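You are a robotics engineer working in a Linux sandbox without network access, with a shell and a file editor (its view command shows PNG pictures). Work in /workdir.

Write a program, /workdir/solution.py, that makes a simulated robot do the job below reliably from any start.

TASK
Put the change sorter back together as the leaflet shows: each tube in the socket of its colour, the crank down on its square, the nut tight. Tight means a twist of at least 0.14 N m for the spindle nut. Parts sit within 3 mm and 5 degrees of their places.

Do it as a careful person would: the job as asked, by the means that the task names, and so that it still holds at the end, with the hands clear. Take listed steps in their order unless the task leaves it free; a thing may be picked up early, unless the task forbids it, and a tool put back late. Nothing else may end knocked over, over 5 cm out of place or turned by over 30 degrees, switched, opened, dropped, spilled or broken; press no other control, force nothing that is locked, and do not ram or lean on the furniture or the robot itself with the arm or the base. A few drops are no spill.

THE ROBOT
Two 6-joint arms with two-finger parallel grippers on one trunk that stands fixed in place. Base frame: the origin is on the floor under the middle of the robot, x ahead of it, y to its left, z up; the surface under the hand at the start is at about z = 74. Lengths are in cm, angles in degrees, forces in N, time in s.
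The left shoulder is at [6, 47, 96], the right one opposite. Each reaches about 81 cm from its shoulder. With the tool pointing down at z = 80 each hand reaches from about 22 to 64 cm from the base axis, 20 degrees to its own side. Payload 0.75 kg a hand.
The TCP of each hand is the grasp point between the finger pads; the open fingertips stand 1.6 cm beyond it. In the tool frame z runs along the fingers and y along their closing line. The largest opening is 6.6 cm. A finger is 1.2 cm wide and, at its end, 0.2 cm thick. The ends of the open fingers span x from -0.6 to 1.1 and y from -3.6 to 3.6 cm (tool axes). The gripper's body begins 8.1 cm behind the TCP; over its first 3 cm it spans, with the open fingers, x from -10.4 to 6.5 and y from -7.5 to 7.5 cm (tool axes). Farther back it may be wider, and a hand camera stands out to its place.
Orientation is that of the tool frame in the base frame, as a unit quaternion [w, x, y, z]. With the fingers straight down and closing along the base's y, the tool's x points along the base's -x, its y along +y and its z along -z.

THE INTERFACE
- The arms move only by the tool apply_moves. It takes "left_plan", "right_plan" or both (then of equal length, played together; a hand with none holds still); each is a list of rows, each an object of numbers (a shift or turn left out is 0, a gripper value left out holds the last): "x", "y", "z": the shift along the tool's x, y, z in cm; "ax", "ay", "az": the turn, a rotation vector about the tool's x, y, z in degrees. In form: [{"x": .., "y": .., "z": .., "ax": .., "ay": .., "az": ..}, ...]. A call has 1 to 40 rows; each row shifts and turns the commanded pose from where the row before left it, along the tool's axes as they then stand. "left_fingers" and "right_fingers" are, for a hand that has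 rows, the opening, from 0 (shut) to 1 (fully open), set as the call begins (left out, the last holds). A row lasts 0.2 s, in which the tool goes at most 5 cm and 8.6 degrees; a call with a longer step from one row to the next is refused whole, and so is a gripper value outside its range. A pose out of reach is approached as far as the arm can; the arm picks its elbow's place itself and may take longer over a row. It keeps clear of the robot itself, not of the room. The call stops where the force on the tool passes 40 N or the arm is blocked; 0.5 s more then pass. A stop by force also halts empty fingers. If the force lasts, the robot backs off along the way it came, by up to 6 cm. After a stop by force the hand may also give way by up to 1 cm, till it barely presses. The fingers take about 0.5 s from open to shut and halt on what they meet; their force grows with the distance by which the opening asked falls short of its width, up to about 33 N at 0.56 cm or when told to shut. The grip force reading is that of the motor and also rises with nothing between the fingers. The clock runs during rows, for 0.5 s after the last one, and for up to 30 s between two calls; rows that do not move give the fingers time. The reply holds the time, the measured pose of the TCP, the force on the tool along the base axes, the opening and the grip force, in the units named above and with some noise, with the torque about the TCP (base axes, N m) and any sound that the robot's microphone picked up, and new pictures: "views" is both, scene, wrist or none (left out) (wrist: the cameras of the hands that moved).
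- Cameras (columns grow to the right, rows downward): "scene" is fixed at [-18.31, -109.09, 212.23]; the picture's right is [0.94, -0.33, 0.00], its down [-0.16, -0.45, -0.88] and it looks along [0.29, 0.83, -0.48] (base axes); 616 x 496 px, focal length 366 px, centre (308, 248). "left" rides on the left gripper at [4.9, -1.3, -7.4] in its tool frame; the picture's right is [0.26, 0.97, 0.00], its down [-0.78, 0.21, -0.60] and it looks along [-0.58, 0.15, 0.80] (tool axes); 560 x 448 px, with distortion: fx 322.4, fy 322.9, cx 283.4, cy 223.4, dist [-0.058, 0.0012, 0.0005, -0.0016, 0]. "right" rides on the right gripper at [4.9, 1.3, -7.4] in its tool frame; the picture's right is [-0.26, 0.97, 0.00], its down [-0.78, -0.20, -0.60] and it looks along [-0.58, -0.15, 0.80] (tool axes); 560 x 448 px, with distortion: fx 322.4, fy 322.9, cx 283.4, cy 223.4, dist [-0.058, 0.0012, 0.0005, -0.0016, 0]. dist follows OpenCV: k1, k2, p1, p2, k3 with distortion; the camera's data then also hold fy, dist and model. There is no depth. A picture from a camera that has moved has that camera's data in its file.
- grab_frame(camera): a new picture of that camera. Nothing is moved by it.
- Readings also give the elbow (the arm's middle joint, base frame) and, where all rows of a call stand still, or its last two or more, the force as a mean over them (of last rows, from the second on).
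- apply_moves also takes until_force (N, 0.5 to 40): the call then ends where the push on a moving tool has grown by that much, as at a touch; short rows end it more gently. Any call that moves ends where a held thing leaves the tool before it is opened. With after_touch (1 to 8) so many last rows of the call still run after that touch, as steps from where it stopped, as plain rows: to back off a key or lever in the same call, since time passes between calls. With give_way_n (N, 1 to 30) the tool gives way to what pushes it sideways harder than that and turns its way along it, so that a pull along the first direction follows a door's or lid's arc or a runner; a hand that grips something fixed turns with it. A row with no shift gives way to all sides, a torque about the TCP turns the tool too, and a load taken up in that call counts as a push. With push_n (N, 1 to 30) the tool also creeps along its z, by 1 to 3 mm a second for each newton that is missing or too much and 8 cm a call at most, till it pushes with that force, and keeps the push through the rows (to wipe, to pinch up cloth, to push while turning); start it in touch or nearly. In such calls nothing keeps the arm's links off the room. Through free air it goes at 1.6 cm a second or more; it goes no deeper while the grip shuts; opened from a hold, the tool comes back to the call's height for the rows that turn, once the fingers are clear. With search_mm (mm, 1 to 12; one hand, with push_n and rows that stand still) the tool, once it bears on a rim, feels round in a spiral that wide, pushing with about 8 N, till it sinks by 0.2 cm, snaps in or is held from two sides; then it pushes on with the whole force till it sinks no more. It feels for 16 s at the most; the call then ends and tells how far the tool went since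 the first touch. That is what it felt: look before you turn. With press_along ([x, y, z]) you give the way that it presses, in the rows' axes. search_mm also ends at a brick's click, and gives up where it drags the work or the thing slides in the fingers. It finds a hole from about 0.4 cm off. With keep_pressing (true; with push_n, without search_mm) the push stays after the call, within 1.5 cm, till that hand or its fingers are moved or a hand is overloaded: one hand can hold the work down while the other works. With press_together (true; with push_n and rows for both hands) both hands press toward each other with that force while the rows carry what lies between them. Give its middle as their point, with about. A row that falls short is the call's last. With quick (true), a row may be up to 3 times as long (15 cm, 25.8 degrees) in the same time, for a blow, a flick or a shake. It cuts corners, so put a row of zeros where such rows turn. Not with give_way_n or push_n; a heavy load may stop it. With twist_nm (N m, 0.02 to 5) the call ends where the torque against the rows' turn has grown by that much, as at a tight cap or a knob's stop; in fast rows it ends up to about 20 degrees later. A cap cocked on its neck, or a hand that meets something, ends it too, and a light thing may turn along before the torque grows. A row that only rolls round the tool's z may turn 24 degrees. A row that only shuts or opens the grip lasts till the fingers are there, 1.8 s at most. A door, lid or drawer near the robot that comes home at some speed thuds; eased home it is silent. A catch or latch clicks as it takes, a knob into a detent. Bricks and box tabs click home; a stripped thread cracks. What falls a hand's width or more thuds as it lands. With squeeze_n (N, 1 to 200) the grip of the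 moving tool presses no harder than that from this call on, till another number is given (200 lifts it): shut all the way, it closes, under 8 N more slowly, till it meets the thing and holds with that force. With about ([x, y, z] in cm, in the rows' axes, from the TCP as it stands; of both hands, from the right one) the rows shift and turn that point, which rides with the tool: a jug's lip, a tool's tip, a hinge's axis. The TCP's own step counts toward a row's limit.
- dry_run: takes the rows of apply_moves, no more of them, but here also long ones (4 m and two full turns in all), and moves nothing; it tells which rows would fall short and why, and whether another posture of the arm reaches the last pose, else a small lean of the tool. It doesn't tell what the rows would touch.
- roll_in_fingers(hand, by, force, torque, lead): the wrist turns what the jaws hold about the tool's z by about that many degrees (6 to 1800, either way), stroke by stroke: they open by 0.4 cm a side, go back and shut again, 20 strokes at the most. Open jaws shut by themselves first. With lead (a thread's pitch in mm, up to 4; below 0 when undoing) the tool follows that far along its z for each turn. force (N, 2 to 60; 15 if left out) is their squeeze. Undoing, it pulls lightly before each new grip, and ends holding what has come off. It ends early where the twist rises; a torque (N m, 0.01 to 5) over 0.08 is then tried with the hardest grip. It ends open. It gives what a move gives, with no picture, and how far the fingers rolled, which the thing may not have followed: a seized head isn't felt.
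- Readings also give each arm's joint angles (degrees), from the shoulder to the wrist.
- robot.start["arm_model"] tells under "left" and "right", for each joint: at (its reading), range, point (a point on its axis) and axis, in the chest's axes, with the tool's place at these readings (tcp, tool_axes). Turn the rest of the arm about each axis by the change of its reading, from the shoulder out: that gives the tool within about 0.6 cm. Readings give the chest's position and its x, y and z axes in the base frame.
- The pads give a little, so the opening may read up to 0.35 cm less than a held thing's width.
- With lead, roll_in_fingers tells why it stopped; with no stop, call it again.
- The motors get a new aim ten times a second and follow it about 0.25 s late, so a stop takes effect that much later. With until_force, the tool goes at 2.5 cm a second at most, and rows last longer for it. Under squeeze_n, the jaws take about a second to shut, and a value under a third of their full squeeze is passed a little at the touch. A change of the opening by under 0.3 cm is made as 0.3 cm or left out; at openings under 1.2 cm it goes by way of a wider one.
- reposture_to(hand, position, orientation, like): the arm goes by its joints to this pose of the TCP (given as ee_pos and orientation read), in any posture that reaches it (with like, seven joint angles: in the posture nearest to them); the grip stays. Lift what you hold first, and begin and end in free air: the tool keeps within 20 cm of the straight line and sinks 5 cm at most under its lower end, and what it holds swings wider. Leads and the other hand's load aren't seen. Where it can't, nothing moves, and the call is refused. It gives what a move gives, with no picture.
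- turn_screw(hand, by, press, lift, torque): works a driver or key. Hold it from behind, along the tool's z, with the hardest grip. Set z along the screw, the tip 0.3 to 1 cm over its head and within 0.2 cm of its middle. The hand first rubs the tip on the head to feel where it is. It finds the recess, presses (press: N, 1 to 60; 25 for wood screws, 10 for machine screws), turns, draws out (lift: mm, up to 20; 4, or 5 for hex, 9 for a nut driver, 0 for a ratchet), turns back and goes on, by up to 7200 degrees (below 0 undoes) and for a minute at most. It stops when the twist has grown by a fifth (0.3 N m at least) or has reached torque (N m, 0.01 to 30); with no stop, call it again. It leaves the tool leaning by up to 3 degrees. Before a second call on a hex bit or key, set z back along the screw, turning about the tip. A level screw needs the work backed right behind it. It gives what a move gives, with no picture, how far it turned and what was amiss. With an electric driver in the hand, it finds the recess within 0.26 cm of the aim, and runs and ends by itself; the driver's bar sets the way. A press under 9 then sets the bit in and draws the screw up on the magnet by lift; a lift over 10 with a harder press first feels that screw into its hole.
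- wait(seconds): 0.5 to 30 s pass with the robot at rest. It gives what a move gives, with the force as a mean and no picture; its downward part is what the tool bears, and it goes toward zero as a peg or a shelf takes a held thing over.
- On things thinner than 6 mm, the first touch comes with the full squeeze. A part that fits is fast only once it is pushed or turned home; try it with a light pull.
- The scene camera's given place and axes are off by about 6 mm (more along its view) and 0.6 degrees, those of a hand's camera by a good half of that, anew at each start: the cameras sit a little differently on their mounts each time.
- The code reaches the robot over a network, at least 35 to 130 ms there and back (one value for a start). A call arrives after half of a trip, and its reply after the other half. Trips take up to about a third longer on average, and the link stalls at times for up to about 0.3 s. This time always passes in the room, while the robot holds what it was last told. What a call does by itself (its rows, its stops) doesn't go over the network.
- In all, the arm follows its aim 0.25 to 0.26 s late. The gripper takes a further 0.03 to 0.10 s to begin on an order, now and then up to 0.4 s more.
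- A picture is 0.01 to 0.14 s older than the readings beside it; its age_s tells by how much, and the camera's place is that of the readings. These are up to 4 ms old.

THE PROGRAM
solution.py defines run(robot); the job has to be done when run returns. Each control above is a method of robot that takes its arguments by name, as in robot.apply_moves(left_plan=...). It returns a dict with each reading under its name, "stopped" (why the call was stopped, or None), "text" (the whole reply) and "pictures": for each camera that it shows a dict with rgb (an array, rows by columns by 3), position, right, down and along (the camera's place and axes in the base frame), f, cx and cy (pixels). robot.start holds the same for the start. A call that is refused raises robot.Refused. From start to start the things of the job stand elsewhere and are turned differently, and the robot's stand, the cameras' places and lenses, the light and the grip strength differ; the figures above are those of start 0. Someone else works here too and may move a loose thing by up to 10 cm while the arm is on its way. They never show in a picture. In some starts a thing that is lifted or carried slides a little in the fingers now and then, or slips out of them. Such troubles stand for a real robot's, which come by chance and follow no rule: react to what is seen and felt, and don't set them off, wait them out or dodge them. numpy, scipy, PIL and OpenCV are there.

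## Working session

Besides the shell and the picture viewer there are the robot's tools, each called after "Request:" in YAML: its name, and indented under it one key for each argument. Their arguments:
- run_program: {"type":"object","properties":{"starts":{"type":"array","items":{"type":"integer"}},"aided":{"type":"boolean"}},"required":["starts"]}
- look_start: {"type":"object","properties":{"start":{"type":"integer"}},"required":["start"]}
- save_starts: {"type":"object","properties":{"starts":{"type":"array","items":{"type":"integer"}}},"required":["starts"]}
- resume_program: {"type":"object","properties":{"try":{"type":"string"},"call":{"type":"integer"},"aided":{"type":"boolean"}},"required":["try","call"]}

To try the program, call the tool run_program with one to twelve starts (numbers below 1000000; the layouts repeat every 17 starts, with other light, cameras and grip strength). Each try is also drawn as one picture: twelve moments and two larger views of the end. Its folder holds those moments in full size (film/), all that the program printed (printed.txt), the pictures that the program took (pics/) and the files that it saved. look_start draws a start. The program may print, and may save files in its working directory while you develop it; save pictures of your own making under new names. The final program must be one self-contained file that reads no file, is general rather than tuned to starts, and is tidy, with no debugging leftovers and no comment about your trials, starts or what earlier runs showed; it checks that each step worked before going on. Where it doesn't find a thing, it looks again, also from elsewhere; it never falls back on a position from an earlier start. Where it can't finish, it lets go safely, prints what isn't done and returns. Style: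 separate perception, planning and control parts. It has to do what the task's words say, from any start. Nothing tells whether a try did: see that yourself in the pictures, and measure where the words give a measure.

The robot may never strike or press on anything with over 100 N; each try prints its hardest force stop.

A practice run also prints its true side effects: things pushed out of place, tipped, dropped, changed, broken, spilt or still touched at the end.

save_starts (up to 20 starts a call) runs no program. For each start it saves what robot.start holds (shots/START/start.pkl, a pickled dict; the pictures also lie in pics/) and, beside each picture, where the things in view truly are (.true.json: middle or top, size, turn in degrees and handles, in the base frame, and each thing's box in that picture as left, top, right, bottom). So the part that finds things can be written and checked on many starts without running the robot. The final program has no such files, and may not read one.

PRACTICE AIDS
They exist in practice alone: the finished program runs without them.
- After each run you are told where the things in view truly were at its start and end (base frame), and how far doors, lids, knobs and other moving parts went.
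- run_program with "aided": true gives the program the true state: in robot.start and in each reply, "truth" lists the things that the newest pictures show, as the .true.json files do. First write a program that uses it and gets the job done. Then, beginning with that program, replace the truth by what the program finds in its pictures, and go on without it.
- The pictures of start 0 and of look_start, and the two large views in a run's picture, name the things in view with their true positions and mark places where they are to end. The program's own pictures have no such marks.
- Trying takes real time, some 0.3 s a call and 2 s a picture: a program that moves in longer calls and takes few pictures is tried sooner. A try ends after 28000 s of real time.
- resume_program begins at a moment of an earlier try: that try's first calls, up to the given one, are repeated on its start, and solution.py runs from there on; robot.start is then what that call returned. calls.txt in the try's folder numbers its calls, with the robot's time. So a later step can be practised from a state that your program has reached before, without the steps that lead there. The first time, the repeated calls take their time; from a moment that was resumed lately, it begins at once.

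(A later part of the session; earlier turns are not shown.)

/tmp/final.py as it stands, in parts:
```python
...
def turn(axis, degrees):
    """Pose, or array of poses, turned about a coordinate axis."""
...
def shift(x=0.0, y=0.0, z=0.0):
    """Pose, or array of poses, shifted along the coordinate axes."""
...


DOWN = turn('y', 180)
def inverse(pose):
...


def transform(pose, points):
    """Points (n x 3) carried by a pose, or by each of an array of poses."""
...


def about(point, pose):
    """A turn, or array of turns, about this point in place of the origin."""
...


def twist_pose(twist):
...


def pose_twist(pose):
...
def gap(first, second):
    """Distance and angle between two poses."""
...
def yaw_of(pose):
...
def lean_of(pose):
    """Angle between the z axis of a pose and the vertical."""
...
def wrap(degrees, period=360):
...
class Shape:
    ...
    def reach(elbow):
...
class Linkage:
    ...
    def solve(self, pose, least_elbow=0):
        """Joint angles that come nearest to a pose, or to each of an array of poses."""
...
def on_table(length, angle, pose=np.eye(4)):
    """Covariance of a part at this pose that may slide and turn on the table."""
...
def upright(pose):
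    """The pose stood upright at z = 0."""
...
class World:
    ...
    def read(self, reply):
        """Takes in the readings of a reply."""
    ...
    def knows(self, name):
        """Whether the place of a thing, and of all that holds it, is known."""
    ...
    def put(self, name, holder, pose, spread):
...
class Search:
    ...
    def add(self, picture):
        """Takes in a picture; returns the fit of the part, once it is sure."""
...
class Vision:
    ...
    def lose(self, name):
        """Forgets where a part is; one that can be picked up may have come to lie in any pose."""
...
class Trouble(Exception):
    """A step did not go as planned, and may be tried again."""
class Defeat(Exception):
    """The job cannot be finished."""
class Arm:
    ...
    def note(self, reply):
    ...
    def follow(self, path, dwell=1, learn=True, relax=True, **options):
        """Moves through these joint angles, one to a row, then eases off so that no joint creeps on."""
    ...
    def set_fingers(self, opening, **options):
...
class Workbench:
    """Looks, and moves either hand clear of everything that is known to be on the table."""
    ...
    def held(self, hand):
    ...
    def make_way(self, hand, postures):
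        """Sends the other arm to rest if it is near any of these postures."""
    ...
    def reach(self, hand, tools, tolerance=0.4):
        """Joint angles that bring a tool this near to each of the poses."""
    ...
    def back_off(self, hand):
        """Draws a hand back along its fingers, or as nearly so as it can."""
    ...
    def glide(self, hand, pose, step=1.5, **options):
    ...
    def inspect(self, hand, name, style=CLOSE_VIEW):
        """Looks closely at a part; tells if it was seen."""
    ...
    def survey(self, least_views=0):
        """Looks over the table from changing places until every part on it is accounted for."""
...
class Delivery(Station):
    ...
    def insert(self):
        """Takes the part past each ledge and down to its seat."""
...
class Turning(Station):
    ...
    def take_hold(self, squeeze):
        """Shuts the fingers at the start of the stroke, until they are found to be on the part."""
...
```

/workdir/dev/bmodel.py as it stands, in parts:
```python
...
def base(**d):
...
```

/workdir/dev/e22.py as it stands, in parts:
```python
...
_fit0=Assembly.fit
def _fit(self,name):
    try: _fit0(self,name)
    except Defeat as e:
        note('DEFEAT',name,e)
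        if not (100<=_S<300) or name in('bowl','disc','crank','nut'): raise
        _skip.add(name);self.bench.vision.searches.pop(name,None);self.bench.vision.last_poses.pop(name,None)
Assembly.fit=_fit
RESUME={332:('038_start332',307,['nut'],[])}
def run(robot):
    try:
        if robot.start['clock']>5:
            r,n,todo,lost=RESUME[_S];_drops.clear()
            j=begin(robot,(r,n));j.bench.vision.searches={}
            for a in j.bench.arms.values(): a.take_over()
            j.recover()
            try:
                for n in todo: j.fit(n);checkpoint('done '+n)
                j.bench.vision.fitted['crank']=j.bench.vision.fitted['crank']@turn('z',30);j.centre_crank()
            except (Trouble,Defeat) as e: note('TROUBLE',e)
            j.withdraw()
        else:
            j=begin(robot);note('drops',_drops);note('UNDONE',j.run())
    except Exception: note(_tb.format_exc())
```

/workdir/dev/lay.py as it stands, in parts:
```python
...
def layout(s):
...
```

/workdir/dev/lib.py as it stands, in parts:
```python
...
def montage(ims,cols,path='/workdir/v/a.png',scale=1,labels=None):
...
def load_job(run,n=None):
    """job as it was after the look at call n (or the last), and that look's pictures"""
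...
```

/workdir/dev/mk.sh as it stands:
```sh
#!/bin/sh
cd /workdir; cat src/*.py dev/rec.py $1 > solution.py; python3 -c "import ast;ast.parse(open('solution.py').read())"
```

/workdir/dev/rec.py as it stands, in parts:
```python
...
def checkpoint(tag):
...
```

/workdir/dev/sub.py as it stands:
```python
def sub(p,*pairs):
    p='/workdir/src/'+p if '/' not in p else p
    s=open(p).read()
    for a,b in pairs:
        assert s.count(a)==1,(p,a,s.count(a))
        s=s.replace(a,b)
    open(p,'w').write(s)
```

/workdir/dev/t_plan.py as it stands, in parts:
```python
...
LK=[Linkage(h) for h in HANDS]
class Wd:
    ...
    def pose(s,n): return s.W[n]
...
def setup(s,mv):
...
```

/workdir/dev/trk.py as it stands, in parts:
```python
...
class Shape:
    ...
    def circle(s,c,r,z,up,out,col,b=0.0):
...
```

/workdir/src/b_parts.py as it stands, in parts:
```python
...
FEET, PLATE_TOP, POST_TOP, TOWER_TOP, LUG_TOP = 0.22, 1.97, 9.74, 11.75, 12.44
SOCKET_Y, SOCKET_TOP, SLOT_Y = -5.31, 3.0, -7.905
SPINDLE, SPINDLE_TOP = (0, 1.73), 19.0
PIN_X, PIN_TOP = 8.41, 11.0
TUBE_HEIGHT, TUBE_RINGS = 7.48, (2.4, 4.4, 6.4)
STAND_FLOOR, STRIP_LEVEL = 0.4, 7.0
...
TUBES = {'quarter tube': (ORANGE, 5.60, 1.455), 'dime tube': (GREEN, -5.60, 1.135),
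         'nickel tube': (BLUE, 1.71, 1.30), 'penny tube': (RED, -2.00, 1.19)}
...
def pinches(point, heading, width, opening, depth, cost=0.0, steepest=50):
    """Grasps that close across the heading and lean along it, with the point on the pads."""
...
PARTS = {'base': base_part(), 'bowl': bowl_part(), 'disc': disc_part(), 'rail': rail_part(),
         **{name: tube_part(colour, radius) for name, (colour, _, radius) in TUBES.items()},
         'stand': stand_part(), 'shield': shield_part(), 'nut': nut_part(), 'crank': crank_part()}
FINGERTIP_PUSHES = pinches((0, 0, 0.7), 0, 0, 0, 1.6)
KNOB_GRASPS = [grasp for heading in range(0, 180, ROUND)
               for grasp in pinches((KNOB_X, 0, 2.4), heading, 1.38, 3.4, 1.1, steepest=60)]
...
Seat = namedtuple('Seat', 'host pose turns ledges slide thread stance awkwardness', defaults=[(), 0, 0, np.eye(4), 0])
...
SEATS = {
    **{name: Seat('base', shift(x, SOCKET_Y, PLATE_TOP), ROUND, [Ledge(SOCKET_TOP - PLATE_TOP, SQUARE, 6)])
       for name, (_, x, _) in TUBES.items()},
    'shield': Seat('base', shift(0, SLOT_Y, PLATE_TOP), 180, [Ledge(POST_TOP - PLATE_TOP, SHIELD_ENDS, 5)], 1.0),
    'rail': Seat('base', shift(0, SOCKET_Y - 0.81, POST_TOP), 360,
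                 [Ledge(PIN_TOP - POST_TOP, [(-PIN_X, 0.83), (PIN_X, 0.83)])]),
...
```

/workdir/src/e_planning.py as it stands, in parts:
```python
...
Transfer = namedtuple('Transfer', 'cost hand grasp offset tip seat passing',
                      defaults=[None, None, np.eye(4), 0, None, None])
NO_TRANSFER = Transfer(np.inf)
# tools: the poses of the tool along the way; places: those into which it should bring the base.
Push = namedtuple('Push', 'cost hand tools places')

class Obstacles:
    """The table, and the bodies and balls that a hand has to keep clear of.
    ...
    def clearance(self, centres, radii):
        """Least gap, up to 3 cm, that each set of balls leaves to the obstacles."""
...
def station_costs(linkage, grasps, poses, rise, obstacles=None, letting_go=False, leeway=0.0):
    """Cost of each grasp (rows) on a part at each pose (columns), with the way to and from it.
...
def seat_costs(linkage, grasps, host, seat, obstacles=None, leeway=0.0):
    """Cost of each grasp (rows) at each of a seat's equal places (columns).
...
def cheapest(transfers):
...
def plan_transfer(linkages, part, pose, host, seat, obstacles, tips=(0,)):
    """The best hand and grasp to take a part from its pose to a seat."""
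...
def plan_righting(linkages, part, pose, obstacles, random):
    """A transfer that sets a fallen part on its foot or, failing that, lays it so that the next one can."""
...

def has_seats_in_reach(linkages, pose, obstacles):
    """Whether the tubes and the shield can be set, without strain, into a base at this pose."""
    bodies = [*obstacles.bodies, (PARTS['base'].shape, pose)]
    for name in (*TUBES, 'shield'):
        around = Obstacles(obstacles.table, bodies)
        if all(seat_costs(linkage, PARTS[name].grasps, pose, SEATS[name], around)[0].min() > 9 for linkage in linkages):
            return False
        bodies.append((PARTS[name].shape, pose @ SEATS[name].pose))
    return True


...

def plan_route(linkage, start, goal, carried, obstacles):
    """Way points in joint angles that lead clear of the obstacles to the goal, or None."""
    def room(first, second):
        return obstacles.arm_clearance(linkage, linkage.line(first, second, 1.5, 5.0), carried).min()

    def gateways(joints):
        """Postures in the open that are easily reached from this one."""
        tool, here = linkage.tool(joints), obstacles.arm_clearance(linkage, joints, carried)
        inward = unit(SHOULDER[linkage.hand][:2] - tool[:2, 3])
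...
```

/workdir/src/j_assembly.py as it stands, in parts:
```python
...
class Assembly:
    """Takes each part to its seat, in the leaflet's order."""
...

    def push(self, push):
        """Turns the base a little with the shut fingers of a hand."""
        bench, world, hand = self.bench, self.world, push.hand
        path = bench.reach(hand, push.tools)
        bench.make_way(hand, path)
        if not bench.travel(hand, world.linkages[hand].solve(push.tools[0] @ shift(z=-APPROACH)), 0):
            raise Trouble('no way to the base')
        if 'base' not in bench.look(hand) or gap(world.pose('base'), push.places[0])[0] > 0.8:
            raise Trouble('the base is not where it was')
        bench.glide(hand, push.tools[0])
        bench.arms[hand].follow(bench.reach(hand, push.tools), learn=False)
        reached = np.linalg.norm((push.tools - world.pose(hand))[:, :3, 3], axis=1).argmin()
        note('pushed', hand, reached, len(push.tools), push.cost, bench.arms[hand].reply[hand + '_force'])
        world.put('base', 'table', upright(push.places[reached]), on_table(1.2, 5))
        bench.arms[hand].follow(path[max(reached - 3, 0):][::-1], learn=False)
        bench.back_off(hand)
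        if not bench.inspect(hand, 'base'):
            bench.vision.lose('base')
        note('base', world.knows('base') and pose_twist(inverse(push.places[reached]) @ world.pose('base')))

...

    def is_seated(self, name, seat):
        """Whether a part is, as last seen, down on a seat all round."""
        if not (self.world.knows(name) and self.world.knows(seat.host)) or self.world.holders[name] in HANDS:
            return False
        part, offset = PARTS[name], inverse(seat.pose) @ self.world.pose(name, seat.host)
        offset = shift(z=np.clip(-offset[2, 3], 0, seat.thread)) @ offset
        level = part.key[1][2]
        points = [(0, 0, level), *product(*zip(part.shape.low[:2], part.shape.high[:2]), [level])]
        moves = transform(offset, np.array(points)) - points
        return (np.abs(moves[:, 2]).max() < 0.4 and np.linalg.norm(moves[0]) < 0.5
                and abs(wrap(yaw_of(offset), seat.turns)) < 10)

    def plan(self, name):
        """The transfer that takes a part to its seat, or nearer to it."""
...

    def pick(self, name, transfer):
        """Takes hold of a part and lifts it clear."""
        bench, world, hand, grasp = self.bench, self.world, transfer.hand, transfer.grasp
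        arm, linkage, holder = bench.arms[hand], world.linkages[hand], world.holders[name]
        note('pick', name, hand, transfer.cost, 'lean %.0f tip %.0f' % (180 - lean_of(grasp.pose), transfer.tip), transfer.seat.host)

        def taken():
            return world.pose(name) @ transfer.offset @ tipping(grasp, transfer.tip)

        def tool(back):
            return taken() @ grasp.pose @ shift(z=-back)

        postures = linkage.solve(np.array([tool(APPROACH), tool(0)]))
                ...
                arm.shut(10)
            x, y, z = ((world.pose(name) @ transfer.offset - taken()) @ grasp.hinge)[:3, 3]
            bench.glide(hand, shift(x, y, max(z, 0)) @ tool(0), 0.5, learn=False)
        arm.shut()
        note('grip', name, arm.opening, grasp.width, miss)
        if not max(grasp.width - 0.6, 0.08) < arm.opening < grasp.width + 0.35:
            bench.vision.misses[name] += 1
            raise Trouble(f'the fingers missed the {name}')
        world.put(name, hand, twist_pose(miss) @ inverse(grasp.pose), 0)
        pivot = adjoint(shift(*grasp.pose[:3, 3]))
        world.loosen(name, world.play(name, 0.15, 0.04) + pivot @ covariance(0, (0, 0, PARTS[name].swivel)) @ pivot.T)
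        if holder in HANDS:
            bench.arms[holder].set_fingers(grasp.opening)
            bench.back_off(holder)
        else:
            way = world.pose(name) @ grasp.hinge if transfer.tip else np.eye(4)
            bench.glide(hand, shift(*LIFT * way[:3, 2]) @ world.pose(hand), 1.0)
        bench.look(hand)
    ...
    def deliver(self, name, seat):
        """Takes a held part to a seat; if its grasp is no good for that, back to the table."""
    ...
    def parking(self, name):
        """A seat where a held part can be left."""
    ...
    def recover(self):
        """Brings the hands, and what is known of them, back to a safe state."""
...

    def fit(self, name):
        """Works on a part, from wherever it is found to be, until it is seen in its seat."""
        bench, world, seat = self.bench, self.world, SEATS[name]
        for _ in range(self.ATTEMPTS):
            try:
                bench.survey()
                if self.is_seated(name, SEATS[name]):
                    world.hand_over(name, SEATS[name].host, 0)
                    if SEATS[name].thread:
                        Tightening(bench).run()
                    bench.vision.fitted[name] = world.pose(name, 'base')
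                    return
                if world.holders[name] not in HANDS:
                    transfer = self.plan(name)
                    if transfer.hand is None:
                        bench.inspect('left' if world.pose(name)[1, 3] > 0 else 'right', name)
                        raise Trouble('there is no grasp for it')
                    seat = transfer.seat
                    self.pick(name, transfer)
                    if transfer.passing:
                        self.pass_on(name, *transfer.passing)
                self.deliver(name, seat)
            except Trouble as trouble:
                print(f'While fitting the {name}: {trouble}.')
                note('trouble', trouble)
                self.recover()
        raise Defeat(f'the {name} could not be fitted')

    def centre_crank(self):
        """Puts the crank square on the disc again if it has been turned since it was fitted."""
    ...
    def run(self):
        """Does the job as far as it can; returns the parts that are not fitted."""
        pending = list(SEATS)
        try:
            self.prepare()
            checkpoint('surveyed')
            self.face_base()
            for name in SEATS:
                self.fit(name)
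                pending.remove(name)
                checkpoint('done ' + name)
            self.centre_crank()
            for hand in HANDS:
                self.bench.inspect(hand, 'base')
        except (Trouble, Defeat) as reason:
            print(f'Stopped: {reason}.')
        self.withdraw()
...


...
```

```bash
cd /workdir/dev; cat > t_tmp.py <<'E'
from t_plan import *
ims=[]
for s in range(17):
    W=layout(s);im=np.full((450,400,3),255,np.uint8)
    def px(p): return np.c_[200-(p[:,1]-5)*4,440-(p[:,0]-5)*5*0.8].astype(int)
    for n,T in W.items():
        if n not in PARTS: continue
        for p in px(transform(T,PARTS[n].shape.edges[:,:3])): cv2.circle(im,tuple(map(int,p)),0,(0,130,130) if n=='base' else (200,0,0) if 'tube' in n else (0,0,0),-1)
    cv2.polylines(im,[px(np.array([(70,-60),(70,18),(100,18)]))],False,(0,0,255))
    ims.append(im[90:420])
montage(ims,5,scale=.9)
E
python3 t_tmp.py
```

```text
(no output)
```

View /workdir/v/a.png

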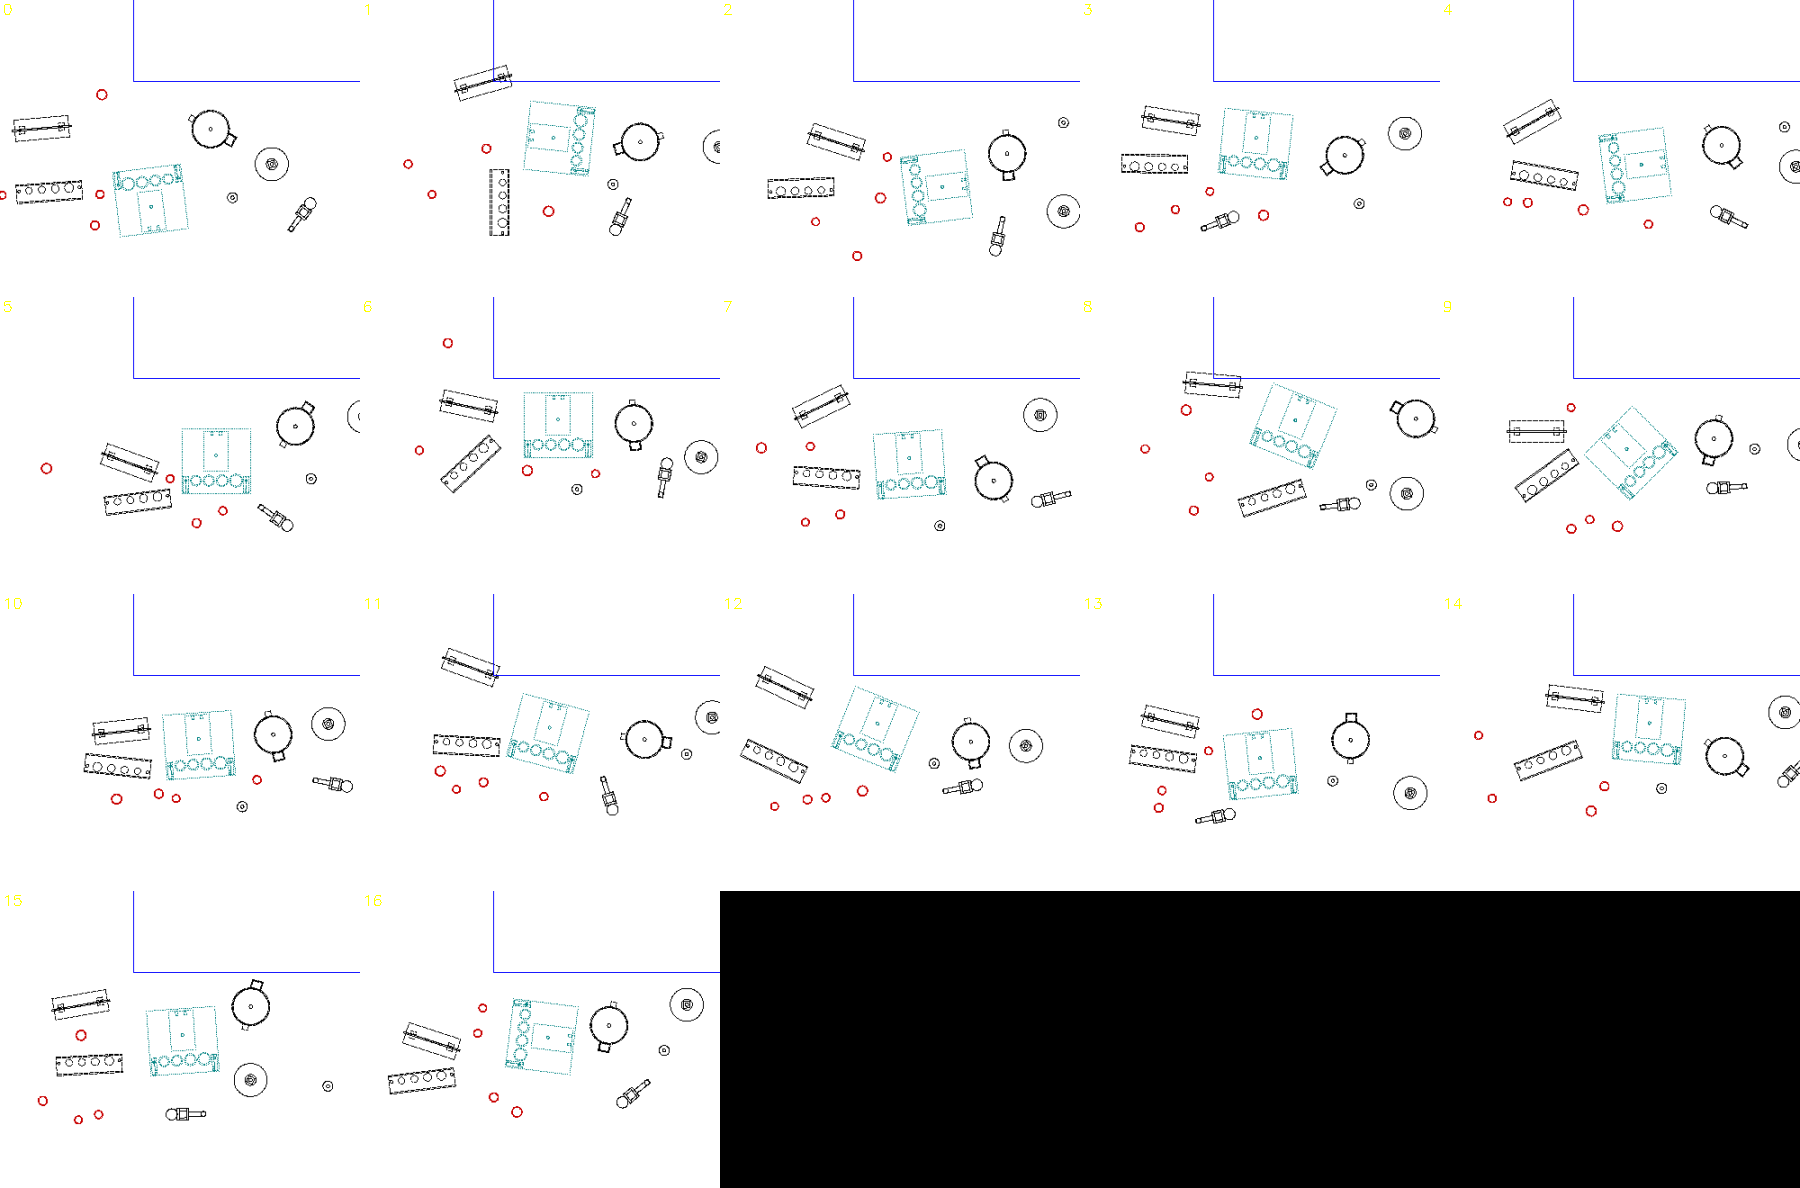

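```bash
cd /workdir/dev; cat > t_tmp.py <<'E'
from t_plan import *
shape=PARTS['base'].shape
def dragged(pose,post,step,count):
    out=[pose]
    for _ in range(count):
        r=out[-1][:3,:3]@post;w=np.cross(r,step)[2]/(120+post@post)
        out.append(shift(*step)@about(out[-1][:3,3]+r,turn('z',np.degrees(w)))@out[-1])
    return np.array(out)
def short(T): return np.interp(T[0,3],[30,43,46,50,54,58],[-60,0,22,43,55,65])-abs(wrap(yaw_of(T)-90))
for s in range(17):
    W=layout(s);W.pop('leaflet',None);y=yaw_of(W['base']);W['base']=W['base']@turn('z',90*round((90-y)/90));T=W['base']
    line='%2d (%.0f %.0f %.0f) need %.0f:'%(s,*T[:2,3],yaw_of(T),short(T))
    bodies={n:(PARTS[n].shape,U) for n,U in W.items() if n!='base'};bodies['leaflet']=(Workbench.LEAFLET,shift(z=74))
    if short(T)>0:
      res=[]
      for side,a in product((-1,1),range(0,360,15)):
        P=dragged(T,np.array([8.42*side,-6.3,0]),turn('z',a)[:3,0],18)
        k=next((i for i,U in enumerate(P) if short(U)<-3),None)
        if k is None: continue
        pts=transform(P[:k+1],shape.samples[shape.samples[:,2]<2.2])
        bl=[n for n,b in bodies.items() if Obstacles(0,[b]).clearance(pts,0).min()<1.0]
        res.append((sum(100 if n in('stand','leaflet','shield') else 1 for n in bl),k,side,a,bl,round(yaw_of(P[k])-yaw_of(T))))
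      line+=' '+str([r[1:] for r in sorted(res)[:2]])
    print(line,flush=True)
E
python3 t_tmp.py
```

```text
 0 (37 13 97) need -36:
 1 (54 -0 84) need 49: [(12, -1, 195, [], -31), (12, -1, 180, ['rail'], -30)]
 2 (40 -5 97) need -19:
 3 (52 6 84) need 44: [(12, -1, 210, [], -30), (10, -1, 180, ['quarter tube'], -24)]
 4 (46 1 97) need 18: [(4, 1, 150, [], 10), (4, 1, 165, [], 10)]
 5 (47 -5 90) need 26: [(7, -1, 225, [], -18), (5, -1, 195, ['penny tube'], -12)]
 6 (57 0 90) need 62: [(16, 1, 165, ['quarter tube'], 41), (15, -1, 180, ['quarter tube', 'nut'], -36)]
 7 (46 2 94) need 18: [(4, 1, 150, [], 10), (4, 1, 165, [], 10)]
 8 (57 -4 68) need 40: [(14, 1, 255, [], -30), (15, -1, 225, [], -28)]
 9 (49 2 135) need -7:
10 (50 -0 94) need 40: [(8, 1, 180, ['dime tube'], 19), (9, 1, 165, ['dime tube'], 23)]
11 (54 3 75) need 39: [(10, -1, 195, [], -26), (11, -1, 210, [], -27)]
12 (55 12 68) need 35: [(10, -1, 195, [], -25), (10, -1, 165, ['quarter tube'], -25)]
13 (45 5 96) need 10: [(2, 1, 195, [], 4), (3, 1, 210, [], 4)]
14 (55 -3 85) need 52: [(13, -1, 180, ['nut'], -32), (13, -1, 195, ['nut'], -33)]
15 (51 4 94) need 41: [(9, 1, 165, [], 23), (10, -1, 165, [], -17)]
16 (52 4 83) need 42: [(10, -1, 165, [], -21), (10, -1, 180, [], -25)]
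```

```bash
cd /workdir/dev; python3 - <<'E'
from sub import sub
s=open('/workdir/src/e_planning.py').read()
a=s.index('def has_seats_in_reach');b=s.index('def plan_route')
new='''def plan_order(linkages, pose):
    """The tubes in the order in which they are best set into a base at this pose: the most hemmed in first."""
    def strain(name):
        bodies = [(PARTS[other].shape, pose @ SEATS[other].pose) for other in waiting if other != name]
        grasps, obstacles = PARTS[name].grasps, Obstacles(pose[2, 3], [*bodies, (PARTS['base'].shape, pose)])
        costs = [seat_costs(linkage, grasps, pose, SEATS[name], obstacles)[0].min(1) for linkage in linkages]
        return max(np.add(costs, [grasp.cost for grasp in grasps]).min(), 4)

    waiting, order = list(TUBES), []
    while waiting:
        order.insert(0, min(reversed(waiting), key=strain))
        waiting.remove(order[0])
    return order


def facing_to_spare(pose):
    """How many degrees farther the base could face away before the arms fail to reach past its tower."""
    return abs(wrap(yaw_of(pose) - 90)) - np.interp(pose[0, 3], [30, 42, 50, 58], [-60, 0, 48, 72])


def dragged(pose, post, step):
    """The poses of the base as a post is drawn along by such steps, until it is well within reach; or None."""
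    places = [pose]
    while facing_to_spare(places[-1]) < 15:
        if len(places) > 24:
            return None
        lever = places[-1][:3, :3] @ post
        angle = np.degrees(np.cross(lever, step)[2] / (FOOT_CIRCLE ** 2 + lever @ lever))
        places.append(shift(*step) @ about(places[-1][:3, 3] + lever, turn('z', angle)) @ places[-1])
    return np.array(places)


def plan_drag(linkages, pose, loose, obstacles):
    """The best way to draw the base within reach by a post; loose holds the poses of parts that could make way."""
    shape, drags = PARTS['base'].shape, [Drag(NO_TRANSFER, None, [])]
    for (post, grasps), heading in product(POST_GRASPS.items(), range(90, 271, 15)):
        places = dragged(pose, post, turn('z', heading)[:3, 0])
        if places is None:
            continue
        swept = transform(places, shape.samples[shape.samples[:, 2] < POST_TOP])
        if Obstacles(0, obstacles.bodies).clearance(swept, 0).min() < 1.2:
            continue
        bodies = {name: (PARTS[name].shape, place) for name, place in loose.items()}
        blockers = [name for name, body in bodies.items() if Obstacles(0, [body]).clearance(swept, 0).min() < 1.2]
        staying = [*obstacles.bodies, *(body for name, body in bodies.items() if name not in blockers)]
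        for linkage in linkages:
            costs = np.array([grasp.cost + len(places) / 2 + 12 * len(blockers) for grasp in grasps])
            for place in places[[0, len(places) // 2, -1]]:
                around = Obstacles(obstacles.table, [*staying, (shape, place)])
                costs += station_costs(linkage, grasps, place[None], 0, around)[:, 0] / 3
            drags.append(Drag(Transfer(costs.min(), linkage.hand, grasps[costs.argmin()]), places, blockers))
    return min(drags, key=lambda drag: drag.transfer.cost)


'''
open('/workdir/src/e_planning.py','w').write(s[:a]+new+s[b:])
sub('e_planning.py',('''# tools: the poses of the tool along the way; places: those into which it should bring the base.
Push = namedtuple('Push', 'cost hand tools places')''','''# transfer: the hand and its grasp on a post; places: the poses that the base goes through; blockers: parts in its way.
Drag = namedtuple('Drag', 'transfer places blockers')'''))
sub('b_parts.py',('''FINGERTIP_PUSHES = pinches((0, 0, 0.7), 0, 0, 0, 1.6)
''','''POST_GRASPS = {(x, -6.3, 0): pinches((x, -6.3, POST_TOP - 1.1), 90, 1.38, 3.4, 0.6, steepest=60)
               for x in (-PIN_X, PIN_X)}
'''),
('''PIN_X, PIN_TOP = 8.41, 11.0
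''','''PIN_X, PIN_TOP, FOOT_CIRCLE = 8.41, 11.0, 11.0
'''))
s=open('/workdir/src/j_assembly.py').read()
a=s.index('    def push(self, push)');b=s.index('    def is_seated(')
open('/workdir/src/j_assembly.py','w').write(s[:a]+s[b:])
sub('j_assembly.py',
('''    def pick(self, name, transfer):
        """Takes hold of a part and lifts it clear."""
''','''    def take_hold(self, name, transfer):
        """Shuts the fingers on a part; returns its pose in the hand."""
'''),
('''        world.put(name, hand, twist_pose(miss) @ inverse(grasp.pose), 0)
''','''        return twist_pose(miss) @ inverse(grasp.pose)

    def pick(self, name, transfer):
        """Takes hold of a part and lifts it clear."""
        bench, world, hand, grasp = self.bench, self.world, transfer.hand, transfer.grasp
        holder = world.holders[name]
        world.put(name, hand, self.take_hold(name, transfer), 0)
'''),
("'lean %.0f tip %.0f' % (180 - lean_of(grasp.pose), transfer.tip), transfer.seat.host)","'lean %.0f tip %.0f' % (180 - lean_of(grasp.pose), transfer.tip), transfer.seat and transfer.seat.host)"),
('''    def fit(self, name):
''','''    def drag(self, drag):
        """Draws the base along by one of its posts."""
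        bench, world, hand = self.bench, self.world, drag.transfer.hand
        bench.make_way(hand, world.linkages[hand].solve(drag.places @ drag.transfer.grasp.pose))
        self.take_hold('base', drag.transfer)
        grip = world.pose(hand, 'base')
        try:
            if gap(world.pose('base'), drag.places[0])[0] > 0.8:
                raise Trouble('the base has been moved')
            tools = world.pose('base') @ inverse(drag.places[0]) @ drag.places @ grip
            bench.arms[hand].follow(bench.reach(hand, tools), learn=False)
            note('dragged', pose_twist(inverse(tools[-1]) @ world.pose(hand)), bench.arms[hand].reply[hand + '_force'])
            bench.glide(hand, world.pose(hand), learn=False)
        finally:
            world.put('base', 'table', upright(world.pose(hand) @ inverse(grip)), on_table(1.0, 5))
            bench.arms[hand].set_fingers(drag.transfer.grasp.opening)
            bench.back_off(hand)
        if not bench.inspect(hand, 'base'):
            bench.vision.lose('base')
        note('base', world.knows('base') and pose_twist(inverse(drag.places[-1]) @ world.pose('base')))

    def clear_away(self, name, places):
        """Moves a part to a spot on the table that the base does not pass on its way through these places."""
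        obstacles = self.bench.obstacles(without=[name])
        # Hung under the table, the base takes up the spots and hinders no hand.
        obstacles.bodies += [(PARTS['base'].shape, place @ DOWN) for place in places[::-3]]
        transfer = plan_righting(self.world.linkages.values(), PARTS[name], self.world.pose(name),
                                 obstacles, self.bench.random)
        if transfer.hand is None:
            raise Trouble(f'no room for the {name}')
        self.pick(name, transfer)
        self.deliver(name, transfer.seat)

    def face_base(self):
        """Draws the base nearer and round if it faces away, with its sockets out of reach."""
        bench, world = self.bench, self.world
        for _ in range(self.ATTEMPTS):
            try:
                for name in bench.held('left') + bench.held('right'):
                    self.deliver(name, self.parking(name))
                bench.survey()
                note('facing', world.pose('base')[:2, 3], yaw_of(world.pose('base')), facing_to_spare(world.pose('base')))
                if facing_to_spare(world.pose('base')) > 0:
                    return
                loose = {name: world.pose(name) for name in SEATS if name != 'shield'}
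                drag = plan_drag(world.linkages.values(), world.pose('base'), loose,
                                 bench.obstacles(without=['base', *loose]))
                if drag.places is None:
                    return
                if drag.blockers:
                    self.clear_away(drag.blockers[0], drag.places)
                else:
                    self.drag(drag)
            except Trouble as trouble:
                print(f'While moving the base: {trouble}.')
                note('trouble', trouble)
                self.recover()

    def fit(self, name):
'''),
('''            for name in SEATS:
                self.fit(name)
''','''            pending[:len(TUBES)] = plan_order(self.world.linkages.values(), self.world.pose('base'))
            for name in list(pending):
                self.fit(name)
'''))
E
rm t_push.py; cat > t_drag.py <<'E'
from t_plan import *
for s in map(int,sys.argv[1:]):
    b,W,job=setup(s,0);t=time.time();line='%2d order %s %.0fs'%(s,''.join(n[0] for n in plan_order(LK,W['base'])),time.time()-t)
    y=yaw_of(W['base']);W['base']=W['base']@turn('z',90*round((90-y)/90))
    for k in range(5):
        T=W['base'];line+=' (%.0f %.0f %.0f: %.0f)'%(*T[:2,3],yaw_of(T),facing_to_spare(T));t=time.time()
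        if facing_to_spare(T)>0: break
        loose={n:W[n] for n in SEATS if n!='shield'};d=plan_drag(LK,T,loose,b.obstacles(['base',*loose]))
        if d.places is None: line+=' NONE';break
        line+=' %s n%d lean%.0f c%.0f %s %.0fs'%(d.transfer.hand[0],len(d.places),180-lean_of(d.transfer.grasp.pose),d.transfer.cost,d.blockers,time.time()-t)
        if d.blockers:
            n=d.blockers[0];ob=b.obstacles([n]);ob.bodies+=[(PARTS['base'].shape,p@DOWN) for p in d.places[::-3]]
            tr=plan_righting(LK,PARTS[n],W[n],ob,b.random)
            if tr.hand: W[n]=shift(z=74)@tr.seat.pose;line+=' moved to %s c%.0f'%(W[n][:2,3],tr.cost)
            else: line+=' NOROOM'
        else: W['base']=d.places[-3]
    from t_tab import strain
    print(line,'strain %.0f %s'%strain(W['base']),flush=True)
E
python3 t_drag.py 0 1 2 3 4 5 6 7 8 > /tmp/a.txt 2>&1 & python3 t_drag.py 9 10 11 12 13 14 15 16 > /tmp/b.txt 2>&1; wait; cat /tmp/a.txt /tmp/b.txt
```

```text
 0 order nqdp 14s (37 13 97: 33) strain 2 pndq
 1 order qnpd 6s (54 -0 84: -54) r n16 lean25 c23 ['bowl'] 2s moved to [ 48.09 -32.  ] c1 (54 -0 84: -54) r n16 lean25 c11 [] 2s (47 -2 51: 8) strain 7 qnpd
 2 order qdnp 16s (40 -5 97: 15) strain 7 npqd
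 3 order qdnp 10s (52 6 84: -50) l n16 lean20 c22 ['quarter tube'] 2s moved to [39.18 36.  ] c1 (52 6 84: -50) l n16 lean20 c10 [] 2s (43 1 106: 8) strain 6 pdnq
 4 order qdnp 13s (46 1 97: -20) l n7 lean20 c5 [] 3s (44 0 106: 4) strain 6 pdnq
 5 order qdnp 13s (47 -5 90: -29) r n9 lean10 c17 ['penny tube'] 2s moved to [ 42.65 -38.  ] c1 (47 -5 90: -29) r n9 lean10 c5 [] 2s (43 -5 75: 7) strain 7 qnpd
 6 order qnpd 8s (57 0 90: -68) NONE strain inf pndq
 7 order qdnp 14s (46 2 94: -20) l n7 lean10 c5 [] 3s (43 2 103: 4) strain 6 pndq
 8 order dpnq 8s (57 -4 68: -46) r n15 lean20 c22 ['rail'] 2s moved to [38.4 34. ] c1 (57 -4 68: -46) r n15 lean20 c10 [] 2s (50 -4 37: 4) strain 6 qnpd
 9 order qdnp 11s (49 2 135: 2) strain 5 dpnq
10 order qnpd 12s (50 -0 94: -46) l n12 lean20 c32 ['dime tube', 'rail'] 2s moved to [39. 32.] c1 (50 -0 94: -46) l n12 lean20 c20 ['rail'] 2s moved to [47. 42.] c1 (50 -0 94: -46) l n12 lean20 c8 [] 2s (46 1 117: 5) strain 7 dpnq
11 order qdnp 10s (54 3 75: -44) r n14 lean30 c27 ['penny tube'] 2s moved to [44.02 42.  ] c1 (54 3 75: -44) r n14 lean30 c15 [] 2s (48 1 47: 6) strain 7 qnpd
12 order qdnp 10s (55 12 68: -41) l n14 lean30 c24 ['nut'] 1s moved to [ 37.37 -26.  ] c1 (55 12 68: -41) l n14 lean30 c12 [] 2s (46 6 59: 4) strain 10 qnpd
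13 order qdnp 15s (45 5 96: -13) l n7 lean10 c4 [] 3s (43 2 101: 8) strain 6 pndq
14 order qnpd 9s (55 -3 85: -58) r n16 lean25 c23 ['nut'] 2s moved to [ 35.82 -20.  ] c1 (55 -3 85: -58) r n16 lean25 c11 [] 2s (47 -1 53: 4) strain 7 qnpd
15 order qdnp 12s (51 4 94: -46) l n13 lean20 c20 ['crank'] 3s moved to [ 46.81 -40.  ] c2 (51 4 94: -46) l n13 lean20 c8 [] 3s (46 5 120: 9) strain 5 dpnq
16 order pnqd 8s (52 4 83: -47) l n15 lean20 c9 [] 2s (44 2 109: 7) strain 7 dpnq
```

```bash
cd /workdir/dev; sed -i 's/for grasp in grasps\]).min(), 4)/for grasp in grasps]).min(), 6)/' ../src/e_planning.py; cat > t_tmp.py <<'E'
from t_plan import *
b,W,job=setup(6,0);T=W['base']@turn('z',180);shape=PARTS['base'].shape
loose={n:W[n] for n in SEATS if n!='shield'};ob=b.obstacles(['base',*loose])
for (post,grasps),h in product(POST_GRASPS.items(),range(90,271,15)):
    P=dragged(T,post,turn('z',h)[:3,0])
    if P is None: continue
    sw=transform(P,shape.samples[shape.samples[:,2]<POST_TOP])
    print(post,h,len(P),round(yaw_of(P[-1])),[round(Obstacles(0,[x]).clearance(sw,0).min(),1) for x in ob.bodies],[[int(np.isfinite(station_costs(L,grasps,p[None],0,Obstacles(74,[(shape,p)]))).sum()) for p in P[[0,len(P)//2,-1]]] for L in LK])
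E
python3 t_tmp.py
```

```text
(-8.41, -6.3, 0) 150 22 58 [np.float64(2.2), np.float64(2.3), np.float64(3.0), np.float64(3.0)] [[0, 0, 8], [0, 1, 0]]
(-8.41, -6.3, 0) 165 20 50 [np.float64(3.0), np.float64(3.0), np.float64(3.0), np.float64(3.0)] [[0, 0, 6], [0, 6, 4]]
(-8.41, -6.3, 0) 180 19 46 [np.float64(3.0), np.float64(3.0), np.float64(3.0), np.float64(3.0)] [[0, 0, 4], [0, 6, 26]]
(-8.41, -6.3, 0) 195 20 42 [np.float64(3.0), np.float64(3.0), np.float64(3.0), np.float64(3.0)] [[0, 0, 0], [0, 8, 30]]
(-8.41, -6.3, 0) 210 22 40 [np.float64(3.0), np.float64(3.0), np.float64(3.0), np.float64(3.0)] [[0, 0, 0], [0, 10, 30]]
(8.41, -6.3, 0) 150 22 140 [np.float64(3.0), np.float64(2.9), np.float64(3.0), np.float64(3.0)] [[0, 10, 30], [0, 0, 0]]
(8.41, -6.3, 0) 165 20 138 [np.float64(3.0), np.float64(3.0), np.float64(3.0), np.float64(3.0)] [[0, 8, 30], [0, 0, 0]]
(8.41, -6.3, 0) 180 19 134 [np.float64(3.0), np.float64(3.0), np.float64(3.0), np.float64(3.0)] [[0, 6, 26], [0, 0, 4]]
(8.41, -6.3, 0) 195 20 130 [np.float64(3.0), np.float64(3.0), np.float64(3.0), np.float64(3.0)] [[0, 6, 4], [0, 0, 6]]
(8.41, -6.3, 0) 210 22 122 [np.float64(3.0), np.float64(3.0), np.float64(3.0), np.float64(3.0)] [[0, 1, 0], [0, 0, 8]]
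```

```bash
cd /workdir/dev; python3 - <<'E'
from sub import sub
sub('b_parts.py',('''POST_GRASPS = {(x, -6.3, 0): pinches((x, -6.3, POST_TOP - 1.1), 90, 1.38, 3.4, 0.6, steepest=60)
               for x in (-PIN_X, PIN_X)}
''','''POST_GRASPS = {(x, -5.2, 0): pinches((x, -5.2, POST_TOP - 1.0), 90, 1.38, 3.4, 0.8, steepest=60)
               for x in (-PIN_X, PIN_X)}
'''))
E
python3 t_drag.py 6 8 > /tmp/a.txt 2>&1 & python3 t_drag.py 14 12 > /tmp/b.txt 2>&1; wait; cat /tmp/a.txt /tmp/b.txt
cat > t_tmp.py <<'E'
from lib import *
for run,n,name in (('041_start346',61,'nickel tube'),('041_start341',185,'shield'),('036_start105',260,'shield')):
    j,_=load_job(run,n);t=time.time();T=j.world.pose(name);p=j.plan(name)
    print(run,name,T[:3,3],T[:3,2],p.cost,p.hand,p.tip,p.seat and p.seat.host,bool(p.passing),p.grasp and (p.grasp.pose[:3,3],p.grasp.pose[:3,2],p.grasp.cost),'%.0fs'%(time.time()-t),flush=True)
E
timeout 500 python3 t_tmp.py
```

```text
 6 order qdnp 8s (57 0 90: -68) NONE strain inf pndq
 8 order qdnp 8s (57 -4 68: -46) r n15 lean20 c22 ['rail'] 2s moved to [34.4 10. ] c1 (57 -4 68: -46) r n15 lean20 c10 [] 2s (50 -8 39: 3) strain 6 qnpd
14 order qdnp 10s (55 -3 85: -58) r n16 lean20 c23 ['nut'] 2s moved to [ 37.82 -20.  ] c1 (55 -3 85: -58) r n16 lean20 c11 [] 2s (47 -2 53: 5) strain 7 qnpd
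12 order qdnp 10s (55 12 68: -41) NONE strain inf pndq
041_start346 nickel tube [80.28 30.61 73.88] [ 0. -0.  1.] 12.89599154018962 left 0 base False (array([-0.88,  0.  ,  7.85]), array([ 0.87,  0.  , -0.5 ]), 8.0) 18s
041_start341 shield [71.15 20.57 76.53] [ 0.9   0.25 -0.34] 22.57134378573405 left -30 base True (array([ 8.21, -0.  ,  0.66]), array([-0.94,  0.  ,  0.34]), 6.444444444444445) 5sTraceback (most recent call last):
  File "/workdir/dev/t_tmp.py", line 3, in <module>
    j,_=load_job(run,n);t=time.time();T=j.world.pose(name);p=j.plan(name)
        ~~~~~~~~^^^^^^^
  File "/workdir/dev/lib.py", line 57, in load_job
    R=records(run);G={'Workbench':type('W',(),{'look':0}),'np':np}
  File "/workdir/dev/lib.py", line 21, in records
    with open(d+'/rec.pkl','rb') as f:
         ~~~~^^^^^^^^^^^^^^^^^^^
FileNotFoundError: [Errno 2] No such file or directory: '/workdir/runs/036_start105/rec.pkl'
```

```bash
cd /workdir/dev; python3 - <<'E'
from sub import sub
sub('b_parts.py',('''POST_GRASPS = {(x, -5.2, 0): pinches((x, -5.2, POST_TOP - 1.0), 90, 1.38, 3.4, 0.8, steepest=60)
               for x in (-PIN_X, PIN_X)}
''','''POST_GRASPS = {(x, SOCKET_Y, 0): pinches((x, -6.3, POST_TOP - 1.1), 90, 1.38, 3.4, 0.6)
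               + [grasp for heading in (30, 60, 120, 150)
                  for grasp in pinches((x, SOCKET_Y, POST_TOP + 0.8), heading, 0.61, 2.6, 1.2, 5)]
               for x in (-PIN_X, PIN_X)}
'''))
E
python3 t_drag.py 6 8 > /tmp/a.txt 2>&1 & python3 t_drag.py 14 12 > /tmp/b.txt 2>&1; wait; cat /tmp/a.txt /tmp/b.txt; cat mkcp.py; ls ../runs/036_start105 ../runs/041_start341 ../runs/041_start346; tail -22 ../runs/041_start341/log.txt; tail -8 ../runs/041_start346/log.txt
```

```text
 6 order qdnp 8s (57 0 90: -68) l n19 lean35 c42 ['quarter tube', 'rail'] 3s moved to [43.95 40.  ] c1 (57 0 90: -68) l n19 lean35 c30 ['rail'] 3s moved to [39.95 26.  ] c1 (57 0 90: -68) l n19 lean35 c18 [] 3s (48 3 131: 4) strain 5 dpnq
 8 order qdnp 8s (57 -4 68: -46) r n15 lean20 c22 ['rail'] 5s moved to [38.4 36. ] c1 (57 -4 68: -46) r n15 lean20 c10 [] 5s (50 -5 37: 6) strain 6 qnpd
14 order qdnp 9s (55 -3 85: -58) r n16 lean25 c23 ['nut'] 4s moved to [ 37.82 -20.  ] c1 (55 -3 85: -58) r n16 lean25 c11 [] 4s (47 -2 53: 5) strain 7 qnpd
12 order qdnp 10s (55 12 68: -41) l n15 lean30 c25 ['nut'] 6s moved to [ 39.37 -34.  ] c1 (55 12 68: -41) l n15 lean30 c13 [] 6s (46 4 62: 6) strain 8 qnpd
"""dev: writes a checkpoint from the state after a look: mkcp.py run call [lost name]"""
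from lib import *
run,n=sys.argv[1],int(sys.argv[2])
R=records(run);L=[x[2] for x in R if x[0]=='note' and x[1]=='look']
S=[l for l in L if l['n']>=n][0];print(S['n'])
pickle.dump(S['state'],open(glob.glob('/workdir/runs/%s*'%run)[0]+'/cp_%d.pkl'%S['n'],'wb'))
if sys.argv[3:]:
    j,_=load_job(run,n-1);print(j.world.pose(sys.argv[3]).round(3).tolist())
../runs/036_start105:
calls.txt
cp_100.pkl
cp_119.pkl
cp_136.pkl
cp_156.pkl
cp_164.pkl
cp_17.pkl
cp_202.pkl
cp_220.pkl
cp_228.pkl
cp_260.pkl
cp_306.pkl
cp_313.pkl
cp_32.pkl
cp_347.pkl
cp_373.pkl
cp_40.pkl
cp_409.pkl
cp_421.pkl
cp_459.pkl
cp_478.pkl
cp_486.pkl
cp_500.pkl
cp_519.pkl
cp_55.pkl
cp_63.pkl
cp_688.pkl
film.png
log.txt
looks.txt
printed.txt
solution.py

../runs/041_start341:
calls.txt
cp_114.pkl
cp_122.pkl
cp_137.pkl
cp_157.pkl
cp_165.pkl
cp_17.pkl
cp_31.pkl
cp_39.pkl
cp_53.pkl
cp_72.pkl
cp_80.pkl
cp_95.pkl
film
film.png
log.txt
looks.txt
pics
printed.txt
rec.pkl
solution.py

../runs/041_start346:
calls.txt
cp_17.pkl
cp_31.pkl
cp_38.pkl
cp_53.pkl
cp_61.pkl
film
film.png
log.txt
looks.txt
pics
printed.txt
rec.pkl
solution.py
122  313 pick penny tube left 4.70 lean 10 tip 0 table
130  348 grip penny tube 2.30 2.38 [-0.05 -0.00 -0.06 | 0.0 -0.1 -0.0]
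132  350 station penny tube table left 0.73 0.00
137  364 CHECKPOINT hover penny tube
138  366 home penny tube [0.08 -0.06 0.05 | -0.1 -0.2 -0.0]
141  370 released penny tube True [0.07 -0.06 0.00 | -0.0 -0.0 -0.0] True
141  370 pick penny tube right 4.70 lean 20 tip 0 base
150  391 grip penny tube 2.30 2.38 [-0.02 0.00 -0.03 | -0.0 -0.1 -0.0]
152  394 station penny tube base right 4.15 0.00
157  408 CHECKPOINT hover penny tube
159  411 aimed penny tube [-0.09 0.15 1.33 | 0.9 -5.5 0.1]
161  415 landed penny tube 0 [0.02 -0.03 0.52 | 0.3 -1.7 -0.4] -0.51 True
162  417 home penny tube [-0.18 -0.00 0.01 | 0.1 0.4 -0.2]
165  421 released penny tube True [0.00 0.01 -0.02 | 0.2 0.0 -0.0] True
165  421 CHECKPOINT done penny tube
165  421 pick shield left 10.28 lean 45 tip 0 base
172  438 grip shield 0.32 0.40 [0.09 0.00 0.02 | 0.0 -0.1 0.0]
176  445 trouble the left arm was stopped (stopped in row 5 (left hand): the held thing left the tool; the commanded pose is now the measured one)
177  446 lose shield
185  467 found shield table [71.15 20.57  2.62] z [ 0.9   0.25 -0.34] yaw 105.68 1.37
185  467 DEFEAT shield no grasp for the shield
189  487 UNDONE ['shield', 'rail', 'bowl', 'disc', 'crank', 'nut']
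 53  125 CHECKPOINT hover dime tube
 55  128 aimed dime tube [0.14 0.11 1.44 | 0.9 -5.9 0.0]
 57  131 landed dime tube 0 [0.02 0.09 0.11 | 0.0 -1.6 0.3] -0.92 True
 58  133 home dime tube [-0.13 0.09 -0.03 | 0.3 0.3 0.3]
 61  138 released dime tube True [-0.04 0.06 0.03 | -0.2 -0.3 -0.0] True
 61  138 CHECKPOINT done dime tube
 61  138 DEFEAT nickel tube no grasp for the nickel tube
 65  160 UNDONE ['nickel tube', 'penny tube', 'shield', 'rail', 'bowl', 'disc', 'crank', 'nut']
```

```bash
cd /workdir/dev; python3 mkcp.py 041_start341 185; python3 - <<'E'
s=open('e22.py').read()
s=s.replace("RESUME={332:('038_start332',307,['nut'],[])}","""def _away(self,side,n,heading):
    b,w=self.bench,self.world;post=[p for p in POST_GRASPS if p[0]*side>0][0];grasps=POST_GRASPS[post];step=turn('z',heading)[:3,0];P=[w.pose('base')]
    for _ in range(n):
        lever=P[-1][:3,:3]@post;P.append(shift(*step)@about(P[-1][:3,3]+lever,turn('z',np.degrees(np.cross(lever,step)[2]/(121+lever@lever))))@P[-1])
    ob=b.obstacles(without=['base']);T=[]
    for L in w.linkages.values():
        c=np.array([g.cost for g in grasps])+sum(station_costs(L,grasps,p[None],0,Obstacles(ob.table,[*ob.bodies,(PARTS['base'].shape,p)]))[:,0]/3 for p in (P[0],P[-1]))
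        T.append(Transfer(c.min(),L.hand,grasps[c.argmin()]))
    self.drag(Drag(cheapest(T),np.array(P),[]))
_face0=Assembly.face_base
def _face(self):
    if 400<=_S<500:
        far,yaw,item={408:(50,90,None),425:(53,95,'nut'),442:(52,80,'nickel tube'),459:(55,90,None),476:(54,100,'crank'),493:(51,85,'penny tube')}[_S]
        for _ in range(12):
            try:
                self.bench.survey();T=self.world.pose('base');note('AWAY',T[:2,3],yaw_of(T))
                if T[0,3]>far-1: break
                _away(self,1 if yaw_of(T)>yaw else -1,int(min(9,3+(far-T[0,3])*1.3)),8)
            except Trouble as e: note('trouble',e);self.recover()
        if item:
            tr=plan_transfer(self.world.linkages.values(),PARTS[item],self.world.pose(item),self.world.pose('table'),Seat('table',shift(T[0,3]-14.5,T[1,3]-2),15),self.bench.obstacles(without=[item]))
            try: self.pick(item,tr);self.deliver(item,tr.seat)
            except Trouble as e: note('trouble',e);self.recover()
        checkpoint('away')
    _face0(self)
    checkpoint('faced')
Assembly.face_base=_face
RESUME={341:('041_start341',185,['shield'],[]),346:('041_start346',61,['nickel tube'],[])}""")
s=s.replace("                j.bench.vision.fitted['crank']=j.bench.vision.fitted['crank']@turn('z',30);j.centre_crank()\n","")
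s=s.replace("""        if not (100<=_S<300)""","""        if not (100<=_S<300)""")
s=s.replace("""def _fit(self,name):
""","""def _fit(self,name):
    if 400<=_S<500 and name=='bowl': raise Defeat('enough')
""")
open('e24.py','w').write(s)
E
sh mk.sh dev/e24.py; cd ..
```

```text
185
```

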